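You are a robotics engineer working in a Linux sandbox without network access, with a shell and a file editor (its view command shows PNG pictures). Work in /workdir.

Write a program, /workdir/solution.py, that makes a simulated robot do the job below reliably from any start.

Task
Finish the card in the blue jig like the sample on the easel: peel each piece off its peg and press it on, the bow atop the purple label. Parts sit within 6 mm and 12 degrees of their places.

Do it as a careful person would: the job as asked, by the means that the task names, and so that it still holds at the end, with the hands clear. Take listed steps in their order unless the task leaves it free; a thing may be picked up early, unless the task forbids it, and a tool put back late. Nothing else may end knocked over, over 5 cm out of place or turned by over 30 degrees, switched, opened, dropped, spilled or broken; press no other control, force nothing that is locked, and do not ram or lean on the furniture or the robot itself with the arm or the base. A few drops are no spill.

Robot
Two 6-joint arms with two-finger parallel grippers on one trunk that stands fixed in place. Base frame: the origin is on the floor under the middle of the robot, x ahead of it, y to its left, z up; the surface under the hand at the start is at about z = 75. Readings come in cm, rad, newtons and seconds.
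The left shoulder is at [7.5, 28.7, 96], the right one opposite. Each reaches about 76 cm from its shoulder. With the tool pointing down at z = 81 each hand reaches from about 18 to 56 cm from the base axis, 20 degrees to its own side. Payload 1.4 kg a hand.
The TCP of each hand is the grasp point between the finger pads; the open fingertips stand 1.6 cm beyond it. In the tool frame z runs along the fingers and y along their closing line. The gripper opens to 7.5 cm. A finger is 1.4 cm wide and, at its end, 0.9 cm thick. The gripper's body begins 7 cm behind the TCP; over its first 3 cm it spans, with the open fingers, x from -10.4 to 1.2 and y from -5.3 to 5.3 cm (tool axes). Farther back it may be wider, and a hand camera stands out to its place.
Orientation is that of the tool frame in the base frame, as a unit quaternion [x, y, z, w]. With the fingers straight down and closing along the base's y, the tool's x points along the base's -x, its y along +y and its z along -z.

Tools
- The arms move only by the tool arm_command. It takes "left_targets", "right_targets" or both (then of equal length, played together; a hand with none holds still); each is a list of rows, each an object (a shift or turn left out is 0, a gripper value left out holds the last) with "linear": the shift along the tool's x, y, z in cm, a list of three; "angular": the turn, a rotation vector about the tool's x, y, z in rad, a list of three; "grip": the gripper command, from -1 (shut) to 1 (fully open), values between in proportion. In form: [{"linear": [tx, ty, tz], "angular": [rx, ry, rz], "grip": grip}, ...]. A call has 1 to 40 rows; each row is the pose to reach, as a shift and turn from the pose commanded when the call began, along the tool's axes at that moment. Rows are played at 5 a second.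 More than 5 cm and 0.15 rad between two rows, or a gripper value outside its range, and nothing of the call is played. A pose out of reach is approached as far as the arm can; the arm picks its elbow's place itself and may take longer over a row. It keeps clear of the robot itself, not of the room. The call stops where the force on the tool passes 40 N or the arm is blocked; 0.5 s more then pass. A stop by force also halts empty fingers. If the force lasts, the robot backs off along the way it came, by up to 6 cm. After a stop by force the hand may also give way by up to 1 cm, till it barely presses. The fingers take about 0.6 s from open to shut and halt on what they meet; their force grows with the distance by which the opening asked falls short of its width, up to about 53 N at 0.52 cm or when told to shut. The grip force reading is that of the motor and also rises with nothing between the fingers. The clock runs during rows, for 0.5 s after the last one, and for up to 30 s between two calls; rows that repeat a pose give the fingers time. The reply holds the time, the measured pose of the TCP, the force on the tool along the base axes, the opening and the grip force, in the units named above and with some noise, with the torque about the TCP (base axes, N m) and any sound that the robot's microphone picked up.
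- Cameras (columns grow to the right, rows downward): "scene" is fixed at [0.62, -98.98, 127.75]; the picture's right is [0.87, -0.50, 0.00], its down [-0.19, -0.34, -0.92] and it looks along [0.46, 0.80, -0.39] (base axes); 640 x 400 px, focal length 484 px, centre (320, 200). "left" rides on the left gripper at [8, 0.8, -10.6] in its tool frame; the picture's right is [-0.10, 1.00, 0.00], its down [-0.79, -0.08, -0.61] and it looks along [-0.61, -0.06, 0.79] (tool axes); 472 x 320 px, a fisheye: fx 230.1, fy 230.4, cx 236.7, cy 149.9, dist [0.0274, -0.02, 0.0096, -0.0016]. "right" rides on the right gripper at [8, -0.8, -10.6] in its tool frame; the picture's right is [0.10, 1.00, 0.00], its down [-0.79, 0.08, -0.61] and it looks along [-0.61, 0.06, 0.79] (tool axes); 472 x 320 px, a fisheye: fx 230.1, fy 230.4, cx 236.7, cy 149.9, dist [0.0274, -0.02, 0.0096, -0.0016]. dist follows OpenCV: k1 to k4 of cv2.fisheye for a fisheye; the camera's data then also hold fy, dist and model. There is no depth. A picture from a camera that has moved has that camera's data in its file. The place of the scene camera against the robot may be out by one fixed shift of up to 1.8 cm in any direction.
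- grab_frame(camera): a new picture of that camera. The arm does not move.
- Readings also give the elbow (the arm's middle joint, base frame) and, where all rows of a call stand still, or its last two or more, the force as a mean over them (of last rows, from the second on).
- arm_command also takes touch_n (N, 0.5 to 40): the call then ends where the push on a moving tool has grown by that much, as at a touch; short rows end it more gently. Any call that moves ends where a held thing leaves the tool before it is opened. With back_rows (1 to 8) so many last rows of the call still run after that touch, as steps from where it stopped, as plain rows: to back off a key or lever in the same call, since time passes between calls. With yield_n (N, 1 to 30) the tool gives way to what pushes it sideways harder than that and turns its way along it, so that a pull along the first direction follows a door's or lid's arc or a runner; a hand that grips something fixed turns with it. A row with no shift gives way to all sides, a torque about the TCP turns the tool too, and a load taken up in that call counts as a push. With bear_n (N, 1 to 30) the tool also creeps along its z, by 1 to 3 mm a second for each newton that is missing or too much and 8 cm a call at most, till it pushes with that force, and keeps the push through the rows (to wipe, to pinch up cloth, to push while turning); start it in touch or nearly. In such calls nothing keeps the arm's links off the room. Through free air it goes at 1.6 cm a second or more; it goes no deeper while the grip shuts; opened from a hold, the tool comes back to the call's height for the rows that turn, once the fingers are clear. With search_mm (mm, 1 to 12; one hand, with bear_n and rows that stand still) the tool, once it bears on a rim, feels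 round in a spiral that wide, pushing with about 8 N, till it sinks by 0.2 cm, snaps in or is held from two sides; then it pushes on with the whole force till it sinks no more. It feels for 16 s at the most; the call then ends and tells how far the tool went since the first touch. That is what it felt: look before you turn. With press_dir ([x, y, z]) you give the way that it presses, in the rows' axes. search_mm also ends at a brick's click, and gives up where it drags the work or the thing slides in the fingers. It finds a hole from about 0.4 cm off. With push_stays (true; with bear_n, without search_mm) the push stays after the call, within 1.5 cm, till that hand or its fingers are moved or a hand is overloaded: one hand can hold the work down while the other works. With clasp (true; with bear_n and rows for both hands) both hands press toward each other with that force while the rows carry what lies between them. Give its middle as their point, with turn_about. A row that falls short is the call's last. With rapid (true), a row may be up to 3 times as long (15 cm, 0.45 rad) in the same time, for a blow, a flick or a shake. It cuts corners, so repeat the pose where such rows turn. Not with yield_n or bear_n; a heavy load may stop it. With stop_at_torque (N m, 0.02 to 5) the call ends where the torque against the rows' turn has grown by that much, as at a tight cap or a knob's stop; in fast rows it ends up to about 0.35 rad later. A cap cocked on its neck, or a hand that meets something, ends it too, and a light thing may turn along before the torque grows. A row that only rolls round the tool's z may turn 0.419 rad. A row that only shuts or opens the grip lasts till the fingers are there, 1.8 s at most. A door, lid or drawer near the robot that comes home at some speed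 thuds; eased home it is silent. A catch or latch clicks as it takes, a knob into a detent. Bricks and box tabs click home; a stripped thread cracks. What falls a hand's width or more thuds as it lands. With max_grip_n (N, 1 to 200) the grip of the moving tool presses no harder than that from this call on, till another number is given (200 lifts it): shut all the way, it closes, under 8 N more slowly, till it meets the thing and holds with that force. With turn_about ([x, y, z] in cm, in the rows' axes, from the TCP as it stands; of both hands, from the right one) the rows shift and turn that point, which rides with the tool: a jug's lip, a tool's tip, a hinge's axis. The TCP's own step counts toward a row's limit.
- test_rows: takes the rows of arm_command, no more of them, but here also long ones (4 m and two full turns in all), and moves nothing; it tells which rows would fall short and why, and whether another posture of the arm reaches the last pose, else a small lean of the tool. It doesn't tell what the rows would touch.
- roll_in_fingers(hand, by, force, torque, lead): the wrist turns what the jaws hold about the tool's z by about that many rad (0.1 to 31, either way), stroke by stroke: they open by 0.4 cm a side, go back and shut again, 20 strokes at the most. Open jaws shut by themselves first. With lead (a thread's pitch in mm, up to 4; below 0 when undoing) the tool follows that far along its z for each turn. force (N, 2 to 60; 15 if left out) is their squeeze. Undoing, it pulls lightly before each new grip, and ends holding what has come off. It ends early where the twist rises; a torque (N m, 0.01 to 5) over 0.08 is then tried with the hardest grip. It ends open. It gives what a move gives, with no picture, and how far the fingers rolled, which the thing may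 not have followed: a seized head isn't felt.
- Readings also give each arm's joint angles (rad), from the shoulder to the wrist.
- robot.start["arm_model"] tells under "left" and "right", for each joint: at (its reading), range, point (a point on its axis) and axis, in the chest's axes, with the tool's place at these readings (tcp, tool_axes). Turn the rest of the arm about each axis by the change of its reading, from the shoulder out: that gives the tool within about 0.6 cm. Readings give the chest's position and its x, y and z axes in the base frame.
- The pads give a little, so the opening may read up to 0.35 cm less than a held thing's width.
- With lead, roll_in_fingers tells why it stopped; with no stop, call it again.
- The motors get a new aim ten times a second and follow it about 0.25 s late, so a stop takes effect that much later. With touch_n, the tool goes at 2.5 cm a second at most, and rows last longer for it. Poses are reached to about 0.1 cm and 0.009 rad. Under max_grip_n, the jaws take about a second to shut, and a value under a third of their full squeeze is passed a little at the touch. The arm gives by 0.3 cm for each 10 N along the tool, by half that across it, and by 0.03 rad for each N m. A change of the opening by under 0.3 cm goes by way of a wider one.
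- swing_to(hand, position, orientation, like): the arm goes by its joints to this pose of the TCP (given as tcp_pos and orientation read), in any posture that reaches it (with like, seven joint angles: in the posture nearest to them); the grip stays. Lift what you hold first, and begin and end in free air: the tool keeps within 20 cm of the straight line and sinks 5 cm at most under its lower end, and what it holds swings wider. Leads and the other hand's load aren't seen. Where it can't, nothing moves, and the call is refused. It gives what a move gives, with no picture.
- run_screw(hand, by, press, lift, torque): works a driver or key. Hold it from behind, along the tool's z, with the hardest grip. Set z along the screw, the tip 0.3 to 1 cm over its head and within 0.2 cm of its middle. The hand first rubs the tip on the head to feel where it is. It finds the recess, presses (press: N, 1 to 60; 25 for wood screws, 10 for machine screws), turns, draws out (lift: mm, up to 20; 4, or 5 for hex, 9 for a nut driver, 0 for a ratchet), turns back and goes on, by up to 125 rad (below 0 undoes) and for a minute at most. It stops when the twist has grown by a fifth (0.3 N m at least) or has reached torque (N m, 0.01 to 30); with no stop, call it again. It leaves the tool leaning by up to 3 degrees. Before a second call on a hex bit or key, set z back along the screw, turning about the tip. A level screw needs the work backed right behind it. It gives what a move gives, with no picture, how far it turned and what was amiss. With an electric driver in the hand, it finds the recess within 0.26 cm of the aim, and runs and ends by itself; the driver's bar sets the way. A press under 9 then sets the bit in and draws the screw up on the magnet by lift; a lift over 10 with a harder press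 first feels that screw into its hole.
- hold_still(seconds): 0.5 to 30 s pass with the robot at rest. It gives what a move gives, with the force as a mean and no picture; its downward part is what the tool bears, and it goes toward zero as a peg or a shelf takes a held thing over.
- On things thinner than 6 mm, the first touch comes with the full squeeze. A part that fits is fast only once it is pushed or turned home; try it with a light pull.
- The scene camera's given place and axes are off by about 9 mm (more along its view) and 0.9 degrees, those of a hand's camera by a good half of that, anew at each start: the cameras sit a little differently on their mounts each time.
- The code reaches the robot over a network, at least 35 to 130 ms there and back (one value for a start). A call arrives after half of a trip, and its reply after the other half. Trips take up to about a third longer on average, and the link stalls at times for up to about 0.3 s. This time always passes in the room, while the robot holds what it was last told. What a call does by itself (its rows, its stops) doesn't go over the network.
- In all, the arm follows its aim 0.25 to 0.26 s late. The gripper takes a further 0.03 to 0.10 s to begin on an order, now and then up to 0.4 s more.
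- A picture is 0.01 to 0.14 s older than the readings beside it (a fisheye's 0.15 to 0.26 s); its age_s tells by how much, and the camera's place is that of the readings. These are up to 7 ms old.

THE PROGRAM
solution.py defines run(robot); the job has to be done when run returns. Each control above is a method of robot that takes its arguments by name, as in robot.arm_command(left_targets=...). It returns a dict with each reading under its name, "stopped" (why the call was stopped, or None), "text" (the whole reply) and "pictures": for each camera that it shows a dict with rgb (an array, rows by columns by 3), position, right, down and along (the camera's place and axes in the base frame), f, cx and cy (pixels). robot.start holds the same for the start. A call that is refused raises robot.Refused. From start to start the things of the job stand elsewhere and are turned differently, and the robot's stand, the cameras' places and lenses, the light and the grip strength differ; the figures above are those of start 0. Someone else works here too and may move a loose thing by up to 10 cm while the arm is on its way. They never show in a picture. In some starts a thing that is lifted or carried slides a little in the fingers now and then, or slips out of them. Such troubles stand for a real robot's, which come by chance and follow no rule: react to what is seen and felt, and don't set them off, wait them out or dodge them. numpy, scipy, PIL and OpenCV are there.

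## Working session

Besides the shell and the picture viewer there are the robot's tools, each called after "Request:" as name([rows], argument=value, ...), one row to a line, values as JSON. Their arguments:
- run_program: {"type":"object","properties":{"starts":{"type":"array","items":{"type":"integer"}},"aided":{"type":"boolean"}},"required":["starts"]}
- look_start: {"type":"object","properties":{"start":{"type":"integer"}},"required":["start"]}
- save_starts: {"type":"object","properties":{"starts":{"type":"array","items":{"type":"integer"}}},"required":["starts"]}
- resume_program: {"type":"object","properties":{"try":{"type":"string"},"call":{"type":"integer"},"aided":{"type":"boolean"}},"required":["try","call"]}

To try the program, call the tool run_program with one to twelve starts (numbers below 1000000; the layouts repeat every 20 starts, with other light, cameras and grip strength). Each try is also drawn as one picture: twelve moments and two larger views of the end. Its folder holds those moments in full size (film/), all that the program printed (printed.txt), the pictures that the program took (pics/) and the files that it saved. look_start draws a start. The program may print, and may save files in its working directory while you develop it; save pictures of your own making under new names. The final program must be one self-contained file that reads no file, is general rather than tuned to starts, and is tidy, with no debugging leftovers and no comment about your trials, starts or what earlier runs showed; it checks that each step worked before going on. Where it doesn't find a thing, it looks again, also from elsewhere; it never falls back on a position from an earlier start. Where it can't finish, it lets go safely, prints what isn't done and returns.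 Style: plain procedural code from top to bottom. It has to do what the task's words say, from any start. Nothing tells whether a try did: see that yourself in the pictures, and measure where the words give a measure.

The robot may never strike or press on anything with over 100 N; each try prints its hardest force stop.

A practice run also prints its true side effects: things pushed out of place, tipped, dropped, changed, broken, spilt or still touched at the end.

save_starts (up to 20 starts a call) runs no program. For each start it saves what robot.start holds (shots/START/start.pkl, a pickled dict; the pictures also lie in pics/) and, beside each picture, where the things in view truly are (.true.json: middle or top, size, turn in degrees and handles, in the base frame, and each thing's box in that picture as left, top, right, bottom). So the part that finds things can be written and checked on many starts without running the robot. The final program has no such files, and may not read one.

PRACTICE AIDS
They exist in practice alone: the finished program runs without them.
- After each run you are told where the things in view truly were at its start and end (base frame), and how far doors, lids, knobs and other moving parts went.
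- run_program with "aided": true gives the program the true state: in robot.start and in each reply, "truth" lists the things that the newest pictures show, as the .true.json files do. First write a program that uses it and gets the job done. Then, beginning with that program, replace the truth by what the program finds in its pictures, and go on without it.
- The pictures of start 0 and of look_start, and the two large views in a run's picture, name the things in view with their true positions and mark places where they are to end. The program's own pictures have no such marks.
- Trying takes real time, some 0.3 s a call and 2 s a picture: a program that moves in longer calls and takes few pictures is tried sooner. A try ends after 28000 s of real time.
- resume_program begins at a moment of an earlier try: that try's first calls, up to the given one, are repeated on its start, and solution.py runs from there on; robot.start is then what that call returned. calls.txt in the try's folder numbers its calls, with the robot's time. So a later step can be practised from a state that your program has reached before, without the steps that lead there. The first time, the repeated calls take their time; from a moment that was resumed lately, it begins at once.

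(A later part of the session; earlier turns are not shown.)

```bash
cd /workdir; for d in $(ls -d runs/* | tail -2); do echo $d; grep '^[A-Z]' $d/log.txt | uniq | cut -c1-170; done
```

```text
runs/028_start12
STATION (41.62 16.32 74.48 y-90 t0) [542, 588, 453, 430, 527, 456]
EASEL (-17.00 9.50 0.00 y-33 t0) true(-16.8 9.6 7.5 y-34 t0)
SEARCH ['bat', 'banner', 'pumpkin', 'moon', 'label', 'bow']
MEASURE bat try 1 True (20.35 11.19 0.40 y-135 t0) true(20.3 11.2 0.2 y-135 t0) miss 22.52 135 #32
GRASP bat ready True right cost 3.9 final 1 fall 0.00 w 2.8/4.1 lean 29 (20.64 11.45 0.33 y-135 t30)
PICK bat ok #46
PUT bat FAILED None #47
MEASURE bat try 2 True (9.32 3.30 0.73 y-75 t15) true(9.3 3.3 0.5 y-75 t14) miss 8.95 76 #55
GRASP bat ready True left cost 1.1 final 1 fall 0.00 w 4.8/6.1 lean 14 (9.65 3.37 0.43 y-164 t15)
PICK bat ok #69
PUT bat ok (2.20 -1.99 1.18 y-0 t0) #78
MEASURE bat try 3 True (1.93 -1.92 1.20 y-0 t0) true(2.0 -2.0 1.0 y0 t0) miss 0.11 0 #86
PRESS bat True #96
MEASURE banner try 1 False (6.83 -2.95 0.71 y-61 t16) true(7.4 -2.9 0.8 y109 t24)  #103
MEASURE banner try 2 True (7.46 -2.87 0.88 y109 t22) true(7.4 -2.9 0.8 y109 t24) miss 5.78 111 #110
GRASP banner ready True left cost 5.4 final 1 fall 0.32 w 1.6/2.3 lean 14 (6.84 -1.43 0.85 y-74 t25)
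PICK banner ok #124
PUT banner ok (2.07 -4.81 1.23 y-0 t0) #133
MEASURE banner try 3 True (1.85 -4.81 1.20 y-0 t0) true(1.9 -4.8 1.0 y0 t0) miss 0.20 0 #141
PRESS banner True #151
MEASURE pumpkin try 1 True (35.79 -0.05 0.40 y-87 t0) true(35.8 -0.1 0.2 y-87 t0) miss 38.58 87 #158
GRASP pumpkin ready True right cost 8.7 final 1 fall 0.40 w 3.9/5.2 lean 29 (34.73 -0.06 0.33 y-163 t30)
PICK pumpkin FAILED #176
MEASURE pumpkin try 2 False (46.52 4.42 0.40 y-33 t0) true(46.6 4.4 0.2 y-33 t0)  #182
MEASURE pumpkin try 3 True (46.69 4.12 0.80 y-33 t3) true(46.6 4.4 0.2 y-33 t0) miss 49.88 33 #188
GRASP pumpkin ready True right cost 7.8 final 1 fall 0.29 w 5.8/7.1 lean 29 (46.39 4.41 0.43 y-47 t30)
PICK pumpkin FAILED #204
MEASURE pumpkin try 4 True (46.96 4.95 0.95 y-32 t2) true(46.9 5.1 0.2 y-33 t0) miss 50.28 32 #210
GRASP pumpkin ready True right cost 8.9 final 1 fall 0.30 w 5.8/7.1 lean 29 (46.64 5.17 0.57 y-33 t30)
PICK pumpkin FAILED #224
MEASURE pumpkin try 5 False (42.95 8.15 0.90 y40 t1) true(42.8 8.3 0.2 y40 t0)  #230
MEASURE pumpkin try 6 True (42.92 8.18 0.83 y40 t1) true(42.8 8.3 0.2 y40 t0) miss 46.97 40 #236
GRASP pumpkin ready True right cost 10.1 final 0 fall 0.20 w 5.8/7.1 lean 0 (42.91 8.19 0.23 y-140 t1)
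PICK pumpkin ok #249
PUT pumpkin ok (36.86 6.05 0.55 y-150 t0) #260
MEASURE pumpkin try 7 True (36.63 5.95 0.40 y-150 t0) true(36.6 5.9 0.2 y-150 t0) miss 40.34 150 #268
GRASP pumpkin ready True right cost 4.8 final 1 fall 0.00 w 5.8/7.1 lean 29 (36.97 6.14 0.33 y-150 t30)
PICK pumpkin ok #282
PUT pumpkin ok (-2.69 -3.03 1.30 y0 t1) #291
SEARCH ['label']
MEASURE pumpkin try 8 True (-2.69 -3.21 1.20 y-1 t0) true(-2.7 -3.2 1.0 y-1 t0) miss 0.06 1 #303
PRESS pumpkin True #313
MEASURE moon try 1 True (13.91 -8.43 0.91 y0 t11) true(13.9 -8.4 0.7 y104 t10) miss 18.00 11 #319
GRASP moon ready True left cost 1.0 final 1 fall 0.12 w 5.9/7.2 lean 0 (13.90 -8.35 0.52 y-75 t2)
PICK moon ok #332
PUT moon ok (0.16 3.19 1.18 y-120 t0) #341
MEASURE moon try 2 True (0.08 3.22 1.20 y-0 t0) true(0.1 3.2 1.0 y-14 t0) miss 0.08 0 #349
PRESS moon True #361
MEASURE label try 1 True (13.40 11.19 0.40 y-148 t0) true(13.4 11.2 0.2 y-147 t0) miss 15.34 148 #367
GRASP label ready True left cost 3.1 final 1 fall 0.00 w 3.6/4.3 lean 29 (13.78 11.31 0.33 y-163 t30)
PICK label ok #380
PUT label ok (0.42 2.99 1.63 y-0 t0) #389
MEASURE label try 2 True (0.57 2.79 1.60 y0 t0) true(0.6 2.8 1.4 y2 t0) miss 0.11 0 #397
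PRESS label True #407
MEASURE bow try 1 True (20.08 -1.25 0.86 y-0 t23) true(20.1 -1.2 1.0 y0 t0) miss 20.20 23 #413
GRASP bow ready True left cost 1.8 final 1 fall 0.00 w 3.4/4.7 lean 29 (20.08 -0.57 0.98 y-90 t30)
PICK bow ok #428
PUT bow ok (0.67 3.83 1.95 y-0 t0) #442
MEASURE bow try 2 True (0.82 3.57 1.88 y12 t0) true(0.8 3.6 2.0 y12 t0) miss 0.36 12 #450
GRASP bow ready True left cost 0.2 final 1 fall 0.00 w 3.4/4.7 lean 0 (0.78 3.77 1.60 y-78 t0)
PICK bow ok #464
PUT bow ok (0.56 3.77 1.86 y-0 t0) #474
MEASURE bow try 3 True (0.63 3.65 1.88 y-1 t0) true(0.7 3.7 2.0 y-1 t0) miss 0.19 1 #482
PRESS bow True #495
CHECK bat True (2.01 -1.93 1.20 y-0 t0) true(2.0 -2.0 1.0 y0 t0)
CHECK banner True (1.87 -4.84 1.20 y0 t0) true(1.9 -4.9 1.0 y0 t0)
CHECK pumpkin True (-2.63 -3.18 1.20 y-1 t0) true(-2.6 -3.2 1.0 y-1 t0)
CHECK moon True (0.13 3.18 1.20 y-0 t0) true(0.2 3.2 1.0 y-14 t0)
CHECK label True (0.66 2.86 1.60 y-8 t0) true(0.7 2.9 1.4 y-9 t0)
CHECK bow True (0.61 3.60 1.88 y-1 t0) true(0.7 3.6 2.0 y-1 t0)
GRASP moon ready True left cost 0.0 final 1 fall 0.00 w 5.9/7.2 lean 0 (0.13 3.18 0.80 y-105 t0)
BEFORE card [41.5, 16.0, 75.7] 0 bat d2.8 t0 banner d5.3 t0 pumpkin d4.1 t0 moon d3.2 t0 label d3.1 t0 bow d3.9 t0
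LIFTED card [41.4, 16.1, 77.0] 0 bat d2.8 t0 banner d5.2 t0 pumpkin d4.1 t0 moon d3.2 t0 label d3.1 t0 bow d3.9 t0
TILT 0.6313452067987962
TILT30 card [52.1, 12.2, 75.7] 5 bat d2.8 t5 banner d4.9 t5 pumpkin d4.1 t5 moon d27.9 t43 label d28.5 t43 bow d28.8 t43
TILT45 card [52.1, 12.2, 75.7] 5 bat d2.8 t5 banner d4.9 t5 pumpkin d4.1 t5 moon d27.1 t55 label d27.7 t55 bow d27.8 t55
TILT60 card [52.1, 12.2, 75.7] 5 bat d2.8 t5 banner d4.9 t5 pumpkin d4.1 t5 moon d27.6 t70 label d28.0 t70 bow d27.9 t70
TILT70 card [52.1, 12.2, 75.7] 5 bat d2.8 t5 banner d4.9 t5 pumpkin d4.1 t5 moon d27.7 t80 label d28.2 t80 bow d27.9 t80
TILT80 card [52.1, 12.2, 75.7] 5 bat d2.8 t5 banner d4.9 t5 pumpkin d4.1 t5 moon d27.8 t89 label d28.1 t89 bow d27.7 t89
END calls 539 t 1001.7 real 754
runs/028_start3
STATION (31.76 16.03 74.56 y-90 t0) [501, 592, 435, 467, 548, 489]
EASEL (-18.25 -0.75 0.00 y18 t0) true(-18.3 -0.7 7.5 y19 t0)
SEARCH ['bat', 'banner', 'pumpkin', 'moon', 'label', 'bow']
MEASURE bat try 1 True (7.50 5.84 0.99 y164 t14) true(7.5 5.9 0.9 y163 t16) miss 9.47 164 #33
GRASP bat ready True left cost 2.2 final 1 fall 0.02 w 2.8/4.1 lean 0 (7.40 5.84 0.74 y-16 t2)
PICK bat ok #47
PUT bat ok (2.12 -1.74 1.16 y-0 t1) #59
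MEASURE bat try 2 True (2.06 -1.98 1.20 y-6 t0) true(2.1 -2.0 1.0 y-6 t0) miss 0.10 6 #67
GRASP bat ready True left cost 0.2 final 1 fall 0.00 w 4.8/6.1 lean 0 (2.05 -2.08 0.80 y-96 t0)
PICK bat ok #80
PUT bat ok (2.13 -1.83 1.18 y-0 t0) #89
MEASURE bat try 3 True (2.07 -1.71 1.20 y-0 t0) true(2.1 -1.8 1.0 y0 t0) miss 0.18 0 #97
PRESS bat True #107
MEASURE label try 1 True (4.64 -7.04 1.20 y166 t0) true(4.7 -7.1 1.0 y165 t0) miss 10.75 166 #113
GRASP label ready False left cost 4.4 final 0 fall 0.00 w 3.6/4.9 lean 0 (4.64 -7.04 0.80 y-179 t0)
PICK label ok #126
PUT label ok (23.17 -0.01 1.35 y-120 t1) #140
MEASURE banner try 1 False (19.37 -0.65 0.67 y-135 t8) true(19.8 -0.6 0.8 y-133 t0)  #149
MEASURE banner try 2 True (19.73 -0.64 0.96 y-133 t2) true(19.8 -0.6 0.8 y-133 t0) miss 18.19 133 #155
GRASP banner ready True right cost 4.8 final 1 fall 0.11 w 1.6/2.9 lean 14 (19.13 -1.28 0.85 y-133 t15)
PICK banner ok #168
PUT banner ok (2.14 -4.79 1.22 y-0 t0) #181
MEASURE banner try 3 True (2.18 -5.03 1.20 y0 t0) true(2.2 -5.0 1.0 y0 t0) miss 0.24 0 #189
PRESS banner True #202
MEASURE pumpkin try 1 False (39.81 -0.11 0.40 y-39 t0) true(39.8 0.0 0.2 y-39 t0)  #208
MEASURE pumpkin try 2 True (39.77 0.06 0.40 y-39 t0) true(39.8 0.0 0.2 y-39 t0) miss 42.56 39 #214
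GRASP pumpkin ready True right cost 4.8 final 1 fall 0.00 w 5.8/7.1 lean 14 (39.53 0.27 0.17 y-39 t15)
PICK pumpkin ok #227
PUT pumpkin FAILED None #228
MEASURE pumpkin try 3 True (8.31 0.11 0.95 y-129 t13) true(8.2 0.1 0.7 y-129 t13) miss 11.45 130 #236
GRASP pumpkin ready True left cost 4.4 final 1 fall 0.34 w 3.8/5.1 lean -29 (6.89 1.28 1.14 y136 t31)
PICK pumpkin FAILED #248
MEASURE pumpkin try 4 True (8.31 0.11 0.89 y-129 t13) true(8.2 0.1 0.7 y-129 t13) miss 11.45 130 #254
GRASP pumpkin ready True left cost 5.3 final 1 fall 0.59 w 3.8/5.1 lean 0 (7.13 1.03 0.62 y127 t10)
PICK pumpkin ok #269
PUT pumpkin ok (-2.88 -3.18 1.29 y-0 t1) #279
MEASURE pumpkin try 5 True (-2.94 -3.10 1.20 y-2 t0) true(-2.9 -3.1 1.0 y-2 t0) miss 0.28 2 #287
PRESS pumpkin True #297
MEASURE moon try 1 True (21.92 9.09 0.80 y-0 t8) true(21.9 9.1 0.6 y34 t9) miss 22.55 8 #303
GRASP moon ready True left cost 1.4 final 1 fall 0.03 w 5.9/7.2 lean 14 (22.14 9.28 0.57 y-133 t16)
PICK moon ok #316
PUT moon ok (-0.11 3.35 1.43 y20 t1) #326
MEASURE moon try 2 True (0.02 3.31 1.20 y0 t0) true(-0.0 3.3 1.0 y54 t0) miss 0.18 0 #334
PRESS moon True #344
MEASURE label try 2 True (22.87 0.09 1.00 y-120 t0) true(22.9 0.1 0.8 y-120 t0) miss 22.50 120 #350
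GRASP label ready True left cost 0.2 final 1 fall 0.00 w 3.6/4.9 lean 0 (22.87 0.09 0.60 y165 t0)
PICK label ok #364
PUT label ok (0.61 2.85 1.73 y-1 t0) #375
MEASURE label try 3 True (0.52 3.04 1.60 y-0 t0) true(0.6 3.0 1.4 y0 t0) miss 0.15 0 #383
PRESS label True #394
MEASURE bow try 1 True (10.61 -2.88 0.88 y46 t0) true(10.7 -2.9 1.0 y48 t0) miss 12.13 46 #400
GRASP bow ready True left cost 0.2 final 1 fall 0.00 w 2.0/3.3 lean 0 (10.61 -2.88 0.60 y-134 t0)
PICK bow ok #413
PUT bow ok (0.48 3.92 1.89 y0 t0) #422
MEASURE bow try 2 True (0.42 4.03 1.88 y2 t0) true(0.4 4.0 2.0 y2 t0) miss 0.24 2 #430
PRESS bow True #440
CHECK bat True (2.08 -1.71 1.20 y-1 t0) true(2.1 -1.7 1.0 y0 t0)
CHECK banner True (2.14 -5.07 1.20 y1 t0) true(2.2 -5.0 1.0 y0 t0)
CHECK pumpkin True (-2.95 -3.09 1.20 y-1 t0) true(-2.9 -3.0 1.0 y-2 t0)
CHECK moon True (-0.04 3.27 1.20 y-0 t0) true(-0.0 3.4 1.0 y54 t0)
CHECK label True (0.49 3.01 1.60 y-0 t0) true(0.5 3.1 1.4 y0 t0)
CHECK bow True (0.38 3.99 1.88 y3 t0) true(0.4 4.1 2.0 y2 t0)
GRASP moon ready True left cost 0.0 final 1 fall 0.00 w 5.9/7.2 lean 0 (-0.04 3.27 0.80 y-120 t0)
BEFORE card [31.4, 16.0, 75.7] 0 bat d2.7 t0 banner d5.5 t0 pumpkin d4.2 t0 moon d3.4 t0 label d3.2 t0 bow d4.3 t0
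LIFTED card [31.4, 16.0, 77.0] 0 bat d2.7 t0 banner d5.5 t0 pumpkin d4.2 t0 moon d3.4 t0 label d3.2 t0 bow d4.3 t0
TILT 0.47162175532788025
TILT30 card [41.5, -7.2, 76.5] 12 bat d2.7 t12 banner d5.6 t12 pumpkin d4.3 t12 moon d23.1 t30 label d23.7 t30 bow d24.3 t30
TILT45 card [41.5, -7.2, 76.5] 12 bat d2.7 t12 banner d5.6 t12 pumpkin d4.3 t12 moon d23.1 t44 label d23.7 t44 bow d24.2 t44
TILT60 card [41.5, -7.2, 76.5] 12 bat d2.7 t12 banner d5.6 t12 pumpkin d4.3 t12 moon d23.2 t59 label d23.8 t59 bow d24.3 t59
TILT70 card [41.5, -7.2, 76.5] 12 bat d2.7 t12 banner d5.6 t12 pumpkin d4.3 t12 moon d23.3 t70 label d23.9 t70 bow d24.2 t70
TILT80 card [41.5, -7.2, 76.5] 12 bat d2.7 t12 banner d5.6 t12 pumpkin d4.3 t12 moon d23.4 t79 label d24.0 t79 bow d24.2 t79
END calls 483 t 861.4 real 679
```

```bash
cd /workdir && d=runs/028_start12; sed -n '/^GRASP bat/,/^PUT bat FAILED/p' $d/log.txt | head -26| tail -12 | cut -c1-180; sed -n '/^PRESS banner/,/^MEASURE pumpkin try 5/p' $d/log.txt | cut -c1-170
```

```text
    #44 r n7 [-1.17 -0.03 -1.86] -> (20.70 11.48 2.06 y-135 t30) F [-1  0 -2] gap 2.71 14.4  
   look #46 r agree 122/66 (20.55 11.42 2.04 y-134 t30) rest [-0.02 -0.18  0.14 -0.01  0.05 -0.02]
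   fit bat (20.30 11.14 2.06 y-135 t0) [0.89] [0.84]
  held (0.48 0.13 -0.31 y0 t30) -> (0.31 -0.02 -0.21 y1 t30) gap 2.71 at (20.30 11.14 2.06 y-135 t0) true(20.3 11.2 1.9 y-135 t0)
PICK bat ok #46
  put to (2.04 -1.89 1.20 y0 t0) fall 0.00
    #47 r n24 [ 17.66   3.22 -12.02] -> (8.14 2.89 3.11 y-49 t18) F [ 1  3 -1] gap 1.53 0.1 stopped in row 17 (right hand): the held ['stopped in row 17 (right hand): the held thin
  TRAVEL FAILED right (1.67 -1.92 3.18 y1 t30)
PUT bat FAILED None #47
GRASP bat ready True left cost 1.1 final 1 fall 0.00 w 4.8/6.1 lean 14 (9.65 3.37 0.43 y-164 t15)
    #56 r n23 [  1.68 -46.03 -18.48] -> (54.35 -9.64 22.68 y-90 t1) F [-3  0 -2] gap 7.51 0.1  
    #57 l n19 [-13.2  -28.94  19.62] -> (9.68 3.22 3.71 y-163 t15) F [-5  2  0] gap 7.48 0.1  
PRESS banner True #151
    #152 l n16 [ 15.94  16.88 -18.12] -> (-21.56 -9.70 22.47 y-90 t0) F [-2 -1 -2] gap 7.52 0.0  
    #153 r n15 [-12.98  19.7   15.47] -> (35.35 2.66 6.29 y-90 t1) F [-6 -2  0] gap 7.51 0.2  
   look #155 r agree 274/125 (35.25 2.84 6.48 y-90 t1) rest [ 0.3  -0.17 -0.1   0.16  0.09  0.18]
    #156 r n21 [ 3.38  0.01 -0.52] -> (34.86 -0.59 7.02 y15 t15) F [ 0  1 -1] gap 7.51 0.0  
   look #158 r agree 419/210 (34.70 -0.56 7.09 y15 t14) rest [-0.34 -0.23  0.36  0.01  0.12  0.06]
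MEASURE pumpkin try 1 True (35.79 -0.05 0.40 y-87 t0) true(35.8 -0.1 0.2 y-87 t0) miss 38.58 87 #158
GRASP pumpkin ready True right cost 8.7 final 1 fall 0.40 w 3.9/5.2 lean 29 (34.73 -0.06 0.33 y-163 t30)
    #159 r n30 [-0.46 -0.61  3.09] -> (34.76 -0.21 3.96 y-134 t23) F [3 1 0] gap 7.51 0.0  
    #160 r n7 [0.26 0.28 0.47] -> (34.66 -0.21 3.44 y-162 t30) F [ 4  2 -1] gap 7.51 0.2  
    #161 r n2 [] max_g=200 -> (34.63 -0.14 3.44 y-163 t30) F [2 1 0] gap 5.2 0.1  
   look #163 r agree 131/69 (34.75 -0.02 3.53 y-163 t29) rest [ 0.4  -0.37 -0.17  0.07 -0.08  0.07]
   fit pumpkin (35.79 -0.08 0.40 y-87 t0) [1.] [0.93]
    #164 r n4 [ 0.93 -0.04  1.43] -> (34.79 -0.16 1.86 y-163 t30) F [-2 -2  0] gap 5.2 0.1  
   look #166 r agree 121/82 (34.78 -0.06 1.87 y-163 t30) rest [ 0.49 -0.41 -0.13  0.12 -0.04  0.08]
   fit pumpkin (35.79 -0.07 0.40 y-87 t0) [1.] [0.92]
    #167 r n3 [ 0.44 -0.    0.61] -> (34.83 -0.09 0.93 y-163 t30) F [ 2  1 -1] gap 5.2 0.0  
  hover (34.73 -0.09 0.33 y-163 t30) (35.79 -0.07 0.40 y-87 t0) true(35.8 -0.1 0.2 y-87 t0)
    #168 r n5 [0.45 0.04 0.55] -> (34.68 -0.04 0.42 y-163 t30) F [ 0 -1  1] gap 5.2 0.0  
    #169 r n3 [ 0.08 -0.05  0.19] -> (34.73 -0.09 0.31 y-163 t30) F [-1 -1  5] gap 5.2 0.0  
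  touch -0.02
    #170 r n2 [] max_g=18 -> (34.75 -0.11 0.37 y-163 t30) F [-2 -1  5] gap 2.69 0.0 stopped in row 1 (right hand): the held  ['stopped in row 1 (right hand): the held thi
    #171 r n7 [-1.18 -0.03 -1.85] -> (34.81 -0.07 2.40 y-164 t30) F [ 1 -1 -2] gap 0.0 0.0  
   look #173 r agree 135/80 (34.75 -0.07 2.39 y-164 t30) rest [ 0.41 -0.46 -0.09  0.09  0.02  0.07]
  held (-0.88 -0.26 0.48 y-78 t30) -> None gap 0.0 at None true(46.6 4.4 0.2 y-33 t0)
    #174 r n2 [] max_g=200 -> (34.75 -0.07 2.39 y-164 t30) F [ 1  0 -2] gap 5.18 0.2  
    #175 r n7 [-1.72 -0.03 -2.69] -> (34.74 -0.06 5.58 y-164 t30) F [ 1  0 -1] gap 5.18 0.0  
    #176 r n2 [] max_g=200 -> (34.76 -0.10 5.58 y-163 t30) F [ 0  0 -1] gap 7.5 0.0  
PICK pumpkin FAILED #176
    #177 r n13 [-5.42 -0.19  5.64] -> (40.75 1.73 4.20 y-165 t30) F [0 0 1] gap 7.5 0.1  
   look #179 r agree 98/48 (40.59 2.05 4.55 y-164 t30) rest [ 0.41 -0.75 -0.25  0.29  0.13  0.3 ]
    #180 r n11 [ 5.74  0.02 -0.21] -> (36.74 0.58 6.76 y-165 t15) F [ 1  0 -1] gap 7.5 0.0  
   look #182 r agree 115/47 (36.59 0.50 6.85 y-165 t15) rest [ 0.44 -0.32  0.04 -0.04  0.14  0.12]
MEASURE pumpkin try 2 False (46.52 4.42 0.40 y-33 t0) true(46.6 4.4 0.2 y-33 t0)  #182
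    #183 r n9 [-14.06   1.6    5.87] -> (50.58 6.14 5.33 y-165 t15) F [-4  1  0] gap 7.5 0.1  
   look #185 r agree 0/100 (50.58 6.14 5.33 y-165 t15) rest [ 0.44 -0.32  0.04 -0.04  0.14  0.12]
   fit pumpkin (46.81 4.07 0.40 y-33 t0) [1.] [0.96]
    #186 r n14 [ 4.84 -0.23 -0.47] -> (46.26 5.05 6.78 y-90 t15) F [ 5  0 -1] gap 7.5 0.0  
   look #188 r agree 169/73 (46.01 5.07 6.89 y-90 t15) rest [ 0.45  0.01 -0.11  0.01  0.22  0.11]
MEASURE pumpkin try 3 True (46.69 4.12 0.80 y-33 t3) true(46.6 4.4 0.2 y-33 t0) miss 49.88 33 #188
GRASP pumpkin ready True right cost 7.8 final 1 fall 0.29 w 5.8/7.1 lean 29 (46.39 4.41 0.43 y-47 t30)
    #189 r n11 [ 1.6  -0.66  3.23] -> (46.44 4.39 3.55 y-48 t30) F [ 3  0 -1] gap 7.5 0.1  
    #190 r n2 [] max_g=200 -> (46.44 4.38 3.61 y-48 t30) F [ 1  0 -2] gap 7.07 0.2  
   look #192 r agree 338/237 (46.12 4.61 3.89 y-47 t30) rest [-0.12  0.09  0.51  0.18  0.3   0.28]
   fit pumpkin (46.80 4.32 0.80 y-32 t3) [1.] [0.96]
    #193 r n5 [ 1.14 -0.3   1.61] -> (46.47 4.61 2.05 y-47 t30) F [0 0 2] gap 7.07 0.0  
   look #195 r agree 262/205 (46.45 4.74 2.15 y-46 t30) rest [-0.23  0.01  0.66  0.26  0.27  0.35]
   fit pumpkin (46.85 4.34 0.80 y-32 t3) [1.] [0.95]
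    #196 r n3 [ 0.57 -0.01  0.76] -> (46.62 4.66 1.16 y-46 t30) F [-1  0  1] gap 7.07 0.1  
  hover (46.55 4.63 0.43 y-46 t30) (46.85 4.34 0.80 y-32 t3) true(46.6 4.4 0.2 y-33 t0)
    #197 r n6 [0.36 0.07 0.75] -> (46.62 4.61 0.50 y-46 t30) F [-1  1  6] gap 7.06 0.0  
  touch 0.07
    #198 r n2 [] max_g=18 -> (46.54 4.83 0.57 y-46 t31) F [-1 -1  5] gap 5.07 15.5  
    #199 r n7 [-1.05  0.01 -1.93] -> (46.52 4.71 2.52 y-46 t31) F [ 5 -2 -2] gap 2.25 0.1  
   look #201 r agree 390/310 (46.77 4.51 2.43 y-47 t31) rest [ 0.04 -0.23  0.13  0.19  0.03  0.34]
  held (0.37 0.12 -0.49 y-16 t28) -> None gap 0.0 at None true(46.9 5.1 0.2 y-33 t0)
    #202 r n2 [] max_g=200 -> (46.76 4.73 2.57 y-46 t31) F [0 0 0] gap 7.02 0.1  
    #203 r n7 [-1.53  0.03 -2.82] -> (46.79 4.62 5.73 y-47 t31) F [-2  1 -2] gap 7.02 0.0  
    #204 r n2 [] max_g=200 -> (46.78 4.62 5.73 y-47 t31) F [-1  0 -2] gap 7.52 0.0  
PICK pumpkin FAILED #204
    #205 r n10 [-4.02  0.55  0.01] -> (44.56 6.14 6.87 y-45 t0) F [-7 -1  0] gap 7.52 0.0  
   look #207 r agree 356/174 (44.41 6.17 6.91 y-45 t1) rest [ 0.25 -0.05 -0.17  0.04  0.13  0.06]
    #208 r n20 [ 2.09 -1.56  0.16] -> (47.67 5.88 6.89 y-150 t15) F [3 0 0] gap 7.52 0.0  
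   look #210 r agree 9/100 (47.67 5.88 6.89 y-150 t15) rest [ 0.25 -0.05 -0.17  0.04  0.13  0.06]
MEASURE pumpkin try 4 True (46.96 4.95 0.95 y-32 t2) true(46.9 5.1 0.2 y-33 t0) miss 50.28 32 #210
GRASP pumpkin ready True right cost 8.9 final 1 fall 0.30 w 5.8/7.1 lean 29 (46.64 5.17 0.57 y-33 t30)
    #211 r n24 [ 1.26 -0.83  3.31] -> (46.69 5.10 3.71 y-34 t29) F [ 4  0 -1] gap 7.52 0.0  
    #212 r n2 [] max_g=200 -> (46.71 5.18 3.71 y-33 t29) F [ 4  0 -1] gap 7.14 0.0  
   look #214 r agree 274/178 (46.48 5.16 4.01 y-33 t29) rest [-0.15 -0.1   0.15 -0.    0.22  0.28]
   fit pumpkin (47.36 4.84 0.95 y-31 t2) [1.] [0.96]
    #215 r n5 [ 1.35 -0.27  1.49] -> (46.90 5.03 2.22 y-32 t30) F [-2  0  1] gap 7.14 0.1  
   look #217 r agree 228/171 (47.10 4.85 2.32 y-33 t30) rest [-0.32 -0.29 -0.68 -0.19  0.02  0.34]
   fit pumpkin (47.53 4.55 0.96 y-31 t2) [1.] [0.96]
    #218 r n3 [ 0.56 -0.03  0.76] -> (47.33 4.78 1.33 y-32 t30) F [-2  2 -2] gap 7.14 0.1  
    #219 r n2 [-0.06  0.08  0.08] -> (47.25 4.78 1.33 y-31 t30) F [-1  0 -1] gap 7.14 0.1  
  hover (47.21 4.75 0.58 y-32 t30) (47.53 4.55 0.96 y-31 t2) true(46.9 5.1 0.2 y-33 t0)
    #220 r n6 [0.37 0.02 0.75] -> (47.23 4.68 0.58 y-32 t30) F [-1 -1  3] gap 7.14 0.0  
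  touch -0.00
    #221 r n2 [] max_g=18 -> (47.15 4.98 0.52 y-31 t30) F [1 0 1] gap 0.0 14.1  
    #222 r n2 [] max_g=200 -> (45.75 2.07 0.96 y-37 t31) F [-7  1 11] gap 6.99 0.1  
    #223 r n7 [-1.47  0.54 -2.81] -> (46.75 4.36 3.61 y-32 t30) F [2 0 0] gap 7.1 0.0  
    #224 r n2 [] max_g=200 -> (46.80 4.35 3.59 y-32 t30) F [ 2 -1 -1] gap 7.47 0.0  
PICK pumpkin FAILED #224
    #225 r n8 [-4.62  0.18 -2.3 ] -> (45.02 5.54 6.90 y-30 t0) F [-5  0  0] gap 7.47 0.1  
   look #227 r agree 202/108 (44.74 5.73 6.95 y-29 t0) rest [ 0.19 -0.12  0.15  0.08  0.25  0.07]
    #228 r n20 [ 2.38 -0.93 -0.03] -> (47.97 5.55 7.15 y-135 t15) F [ 3  1 -1] gap 7.47 0.1  
   look #230 r agree 25/100 (47.96 5.48 7.10 y-135 t15) rest [ 0.19 -0.12  0.15  0.08  0.25  0.07]
MEASURE pumpkin try 5 False (42.95 8.15 0.90 y40 t1) true(42.8 8.3 0.2 y40 t0)  #230
```

```bash
cd /workdir && cat runs/02[3-8]*/log.txt | grep -B1 '^  hover' | grep -o 'F \[.*\]' | awk '{gsub(/[][]/," "); print $4}' | sort -n | uniq -c | tr '\n' ';'; echo; grep -h -A12 '^GRASP bow' runs/019*/log.txt runs/028*/log.txt | grep 'GRASP\|max_g=18' | cut -c1-140;  grep -h '^GRASP\|max_g=18' runs/028*/log.txt | awk '/^GRASP/{g=$2" "$13" lean "$15} /max_g/{for(i=1;i<NF;i++) if($i=="gap") print g, $(i+1), $(i+2)}' | sort | tr '\n' ';'; sed -n '/^MEASURE bow try 1/,/^MEASURE bow try 2/p' runs/028_start12/log.txt | tail -24 | cut -c1-170
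```

```text
      2 -2;      3 -1;      9 0;     30 1;     13 2;      1 6;
GRASP bow ready True left cost 0.3 final 1 fall 0.00 w 2.0/3.3 gr 1 lean 0 (15.49 -6.83 0.60 y-69 t0)
GRASP bow ready True left cost 1.8 final 1 fall 0.00 w 3.4/4.7 lean 29 (20.08 -0.57 0.98 y-90 t30)
GRASP bow ready True left cost 0.2 final 1 fall 0.00 w 3.4/4.7 lean 0 (0.78 3.77 1.60 y-78 t0)
GRASP bow ready True left cost 0.2 final 1 fall 0.00 w 2.0/3.3 lean 0 (10.61 -2.88 0.60 y-134 t0)
    #410 l n2 [] max_g=18 -> (10.64 -2.87 0.69 y-137 t0) F [-1  0  5] gap 1.15 17.7  
banner 1.6/2.3 lean 14 1.5 15.0;banner 1.6/2.9 lean 14 1.49 14.6;bat 2.8/4.1 lean 0 2.76 16.6;bat 2.8/4.1 lean 29 2.71 14.1;bat 4.8/6.1 lean 0 4.65 14.7;bat 4.8/6.1 lean 14 4.66 14.8;bow 2.0/3.3 lean 0 1.15 17.7;bow 3.4/4.7 lean 0 3.48 14.6;bow 3.4/4.7 lean 29 3.29 15.1;label 3.6/4.3 lean 29 3.47 15.0;label 3.6/4.9 lean 0 3.45 14.9;label 3.6/4.9 lean 0 3.48 15.1;moon 5.9/7.2 lean 0 5.73 14.8;moon 5.9/7.2 lean 0 5.79 15.1;moon 5.9/7.2 lean 0 5.8 14.1;moon 5.9/7.2 lean 14 5.7 14.5;pumpkin 3.8/5.1 lean 0 3.63 15.8;pumpkin 3.9/5.2 lean 29 2.69 0.0;pumpkin 5.8/7.1 lean 0 5.8 14.6;pumpkin 5.8/7.1 lean 14 5.8 14.3;pumpkin 5.8/7.1 lean 29 0.0 14.1;pumpkin 5.8/7.1 lean 29 5.07 15.5;pumpkin 5.8/7.1 lean 29 5.78 14.5;   fit bow (0.54 3.77 3.95 y-3 t1) [0.8] [0.76]
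  held (0.75 -0.08 -0.35 y-90 t7) -> (0.74 0.03 -0.35 y-87 t7) gap 3.29 at (0.54 3.77 3.95 y-3 t1) true(0.6 3.9 4.0 y0 t23)
    #432 l n4 [-0.03  0.01  1.06] -> (0.44 4.64 2.54 y-87 t7) F [-3  1  0] gap 3.29 14.7  
   look #434 l agree 256/134 (0.61 4.61 2.55 y-87 t6) rest [-0.15  0.03 -0.09 -0.07 -0.12  0.04]
   fit bow (0.49 4.05 2.81 y-10 t1) [0.78] [0.75]
  held (0.74 0.03 -0.35 y-87 t7) -> (0.52 0.14 -0.32 y-77 t7) gap 3.29 at (0.49 4.05 2.81 y-10 t1) true(0.7 4.0 2.8 y2 t24)
    #435 l n3 [0.22 0.   0.38] -> (0.64 4.28 2.31 y-77 t7) F [ 0  0 -3] gap 3.29 15.4  
    #436 l n2 [-0.13  0.03  0.2 ] -> (0.62 4.44 2.21 y-77 t7) F [ 3 -2 -1] gap 3.29 15.1  
    #437 l n4 [0.04 0.04 0.56] -> (0.56 4.50 1.91 y-77 t7) F [ 3 -1  5] gap 3.29 14.7  
    #438 l n3 [0.1  0.   0.25] -> (0.61 4.49 1.82 y-77 t7) F [-3  1  7] gap 3.29 15.5  
  touch 0.07
    #439 l n2 [-0.   0.  -0.1] -> (0.70 4.46 1.82 y-77 t7) F [-2  0  7] gap 3.29 15.3  
    #440 l n2 [-0.   0.  -0.1] -> (0.71 4.50 1.90 y-77 t7) F [-1  1  6] gap 3.29 15.1  
    #441 l n2 [-0.   0.  -0.1] -> (0.69 4.45 1.90 y-77 t7) F [-2  1  5] gap 3.29 15.1  
    #442 l n2 [] max_g=200 -> (0.68 4.41 1.69 y-77 t7) F [-2  0  2] gap 4.09 0.0  
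PUT bow ok (0.67 3.83 1.95 y-0 t0) #442
    #443 l n7 [-0.13  0.07 -3.19] -> (0.66 4.35 4.72 y-77 t7) F [-1  0 -2] gap 4.09 0.1  
    #444 l n2 [] max_g=200 -> (0.64 4.30 4.72 y-77 t7) F [-1  0 -1] gap 7.49 0.1  
    #445 l n17 [ 1.27 -3.2  -1.76] -> (4.36 3.88 6.39 y-165 t0) F [ 2 -1 -1] gap 7.49 0.1  
   look #447 l agree 293/131 (4.28 3.95 6.34 y-165 t0) rest [-0.03  0.06  0.1   0.07  0.07 -0.05]
   fit bow (0.80 3.59 1.88 y10 t0) [1.] [0.85]
    #448 l n18 [ 2.06  2.64 -0.51] -> (1.35 6.15 7.09 y-76 t15) F [ 6 -2  0] gap 7.49 0.1  
   look #450 l agree 256/127 (1.46 5.98 7.02 y-75 t15) rest [-0.02  0.2   0.04 -0.16 -0.1  -0.07]
MEASURE bow try 2 True (0.82 3.57 1.88 y12 t0) true(0.8 3.6 2.0 y12 t0) miss 0.36 12 #450
```

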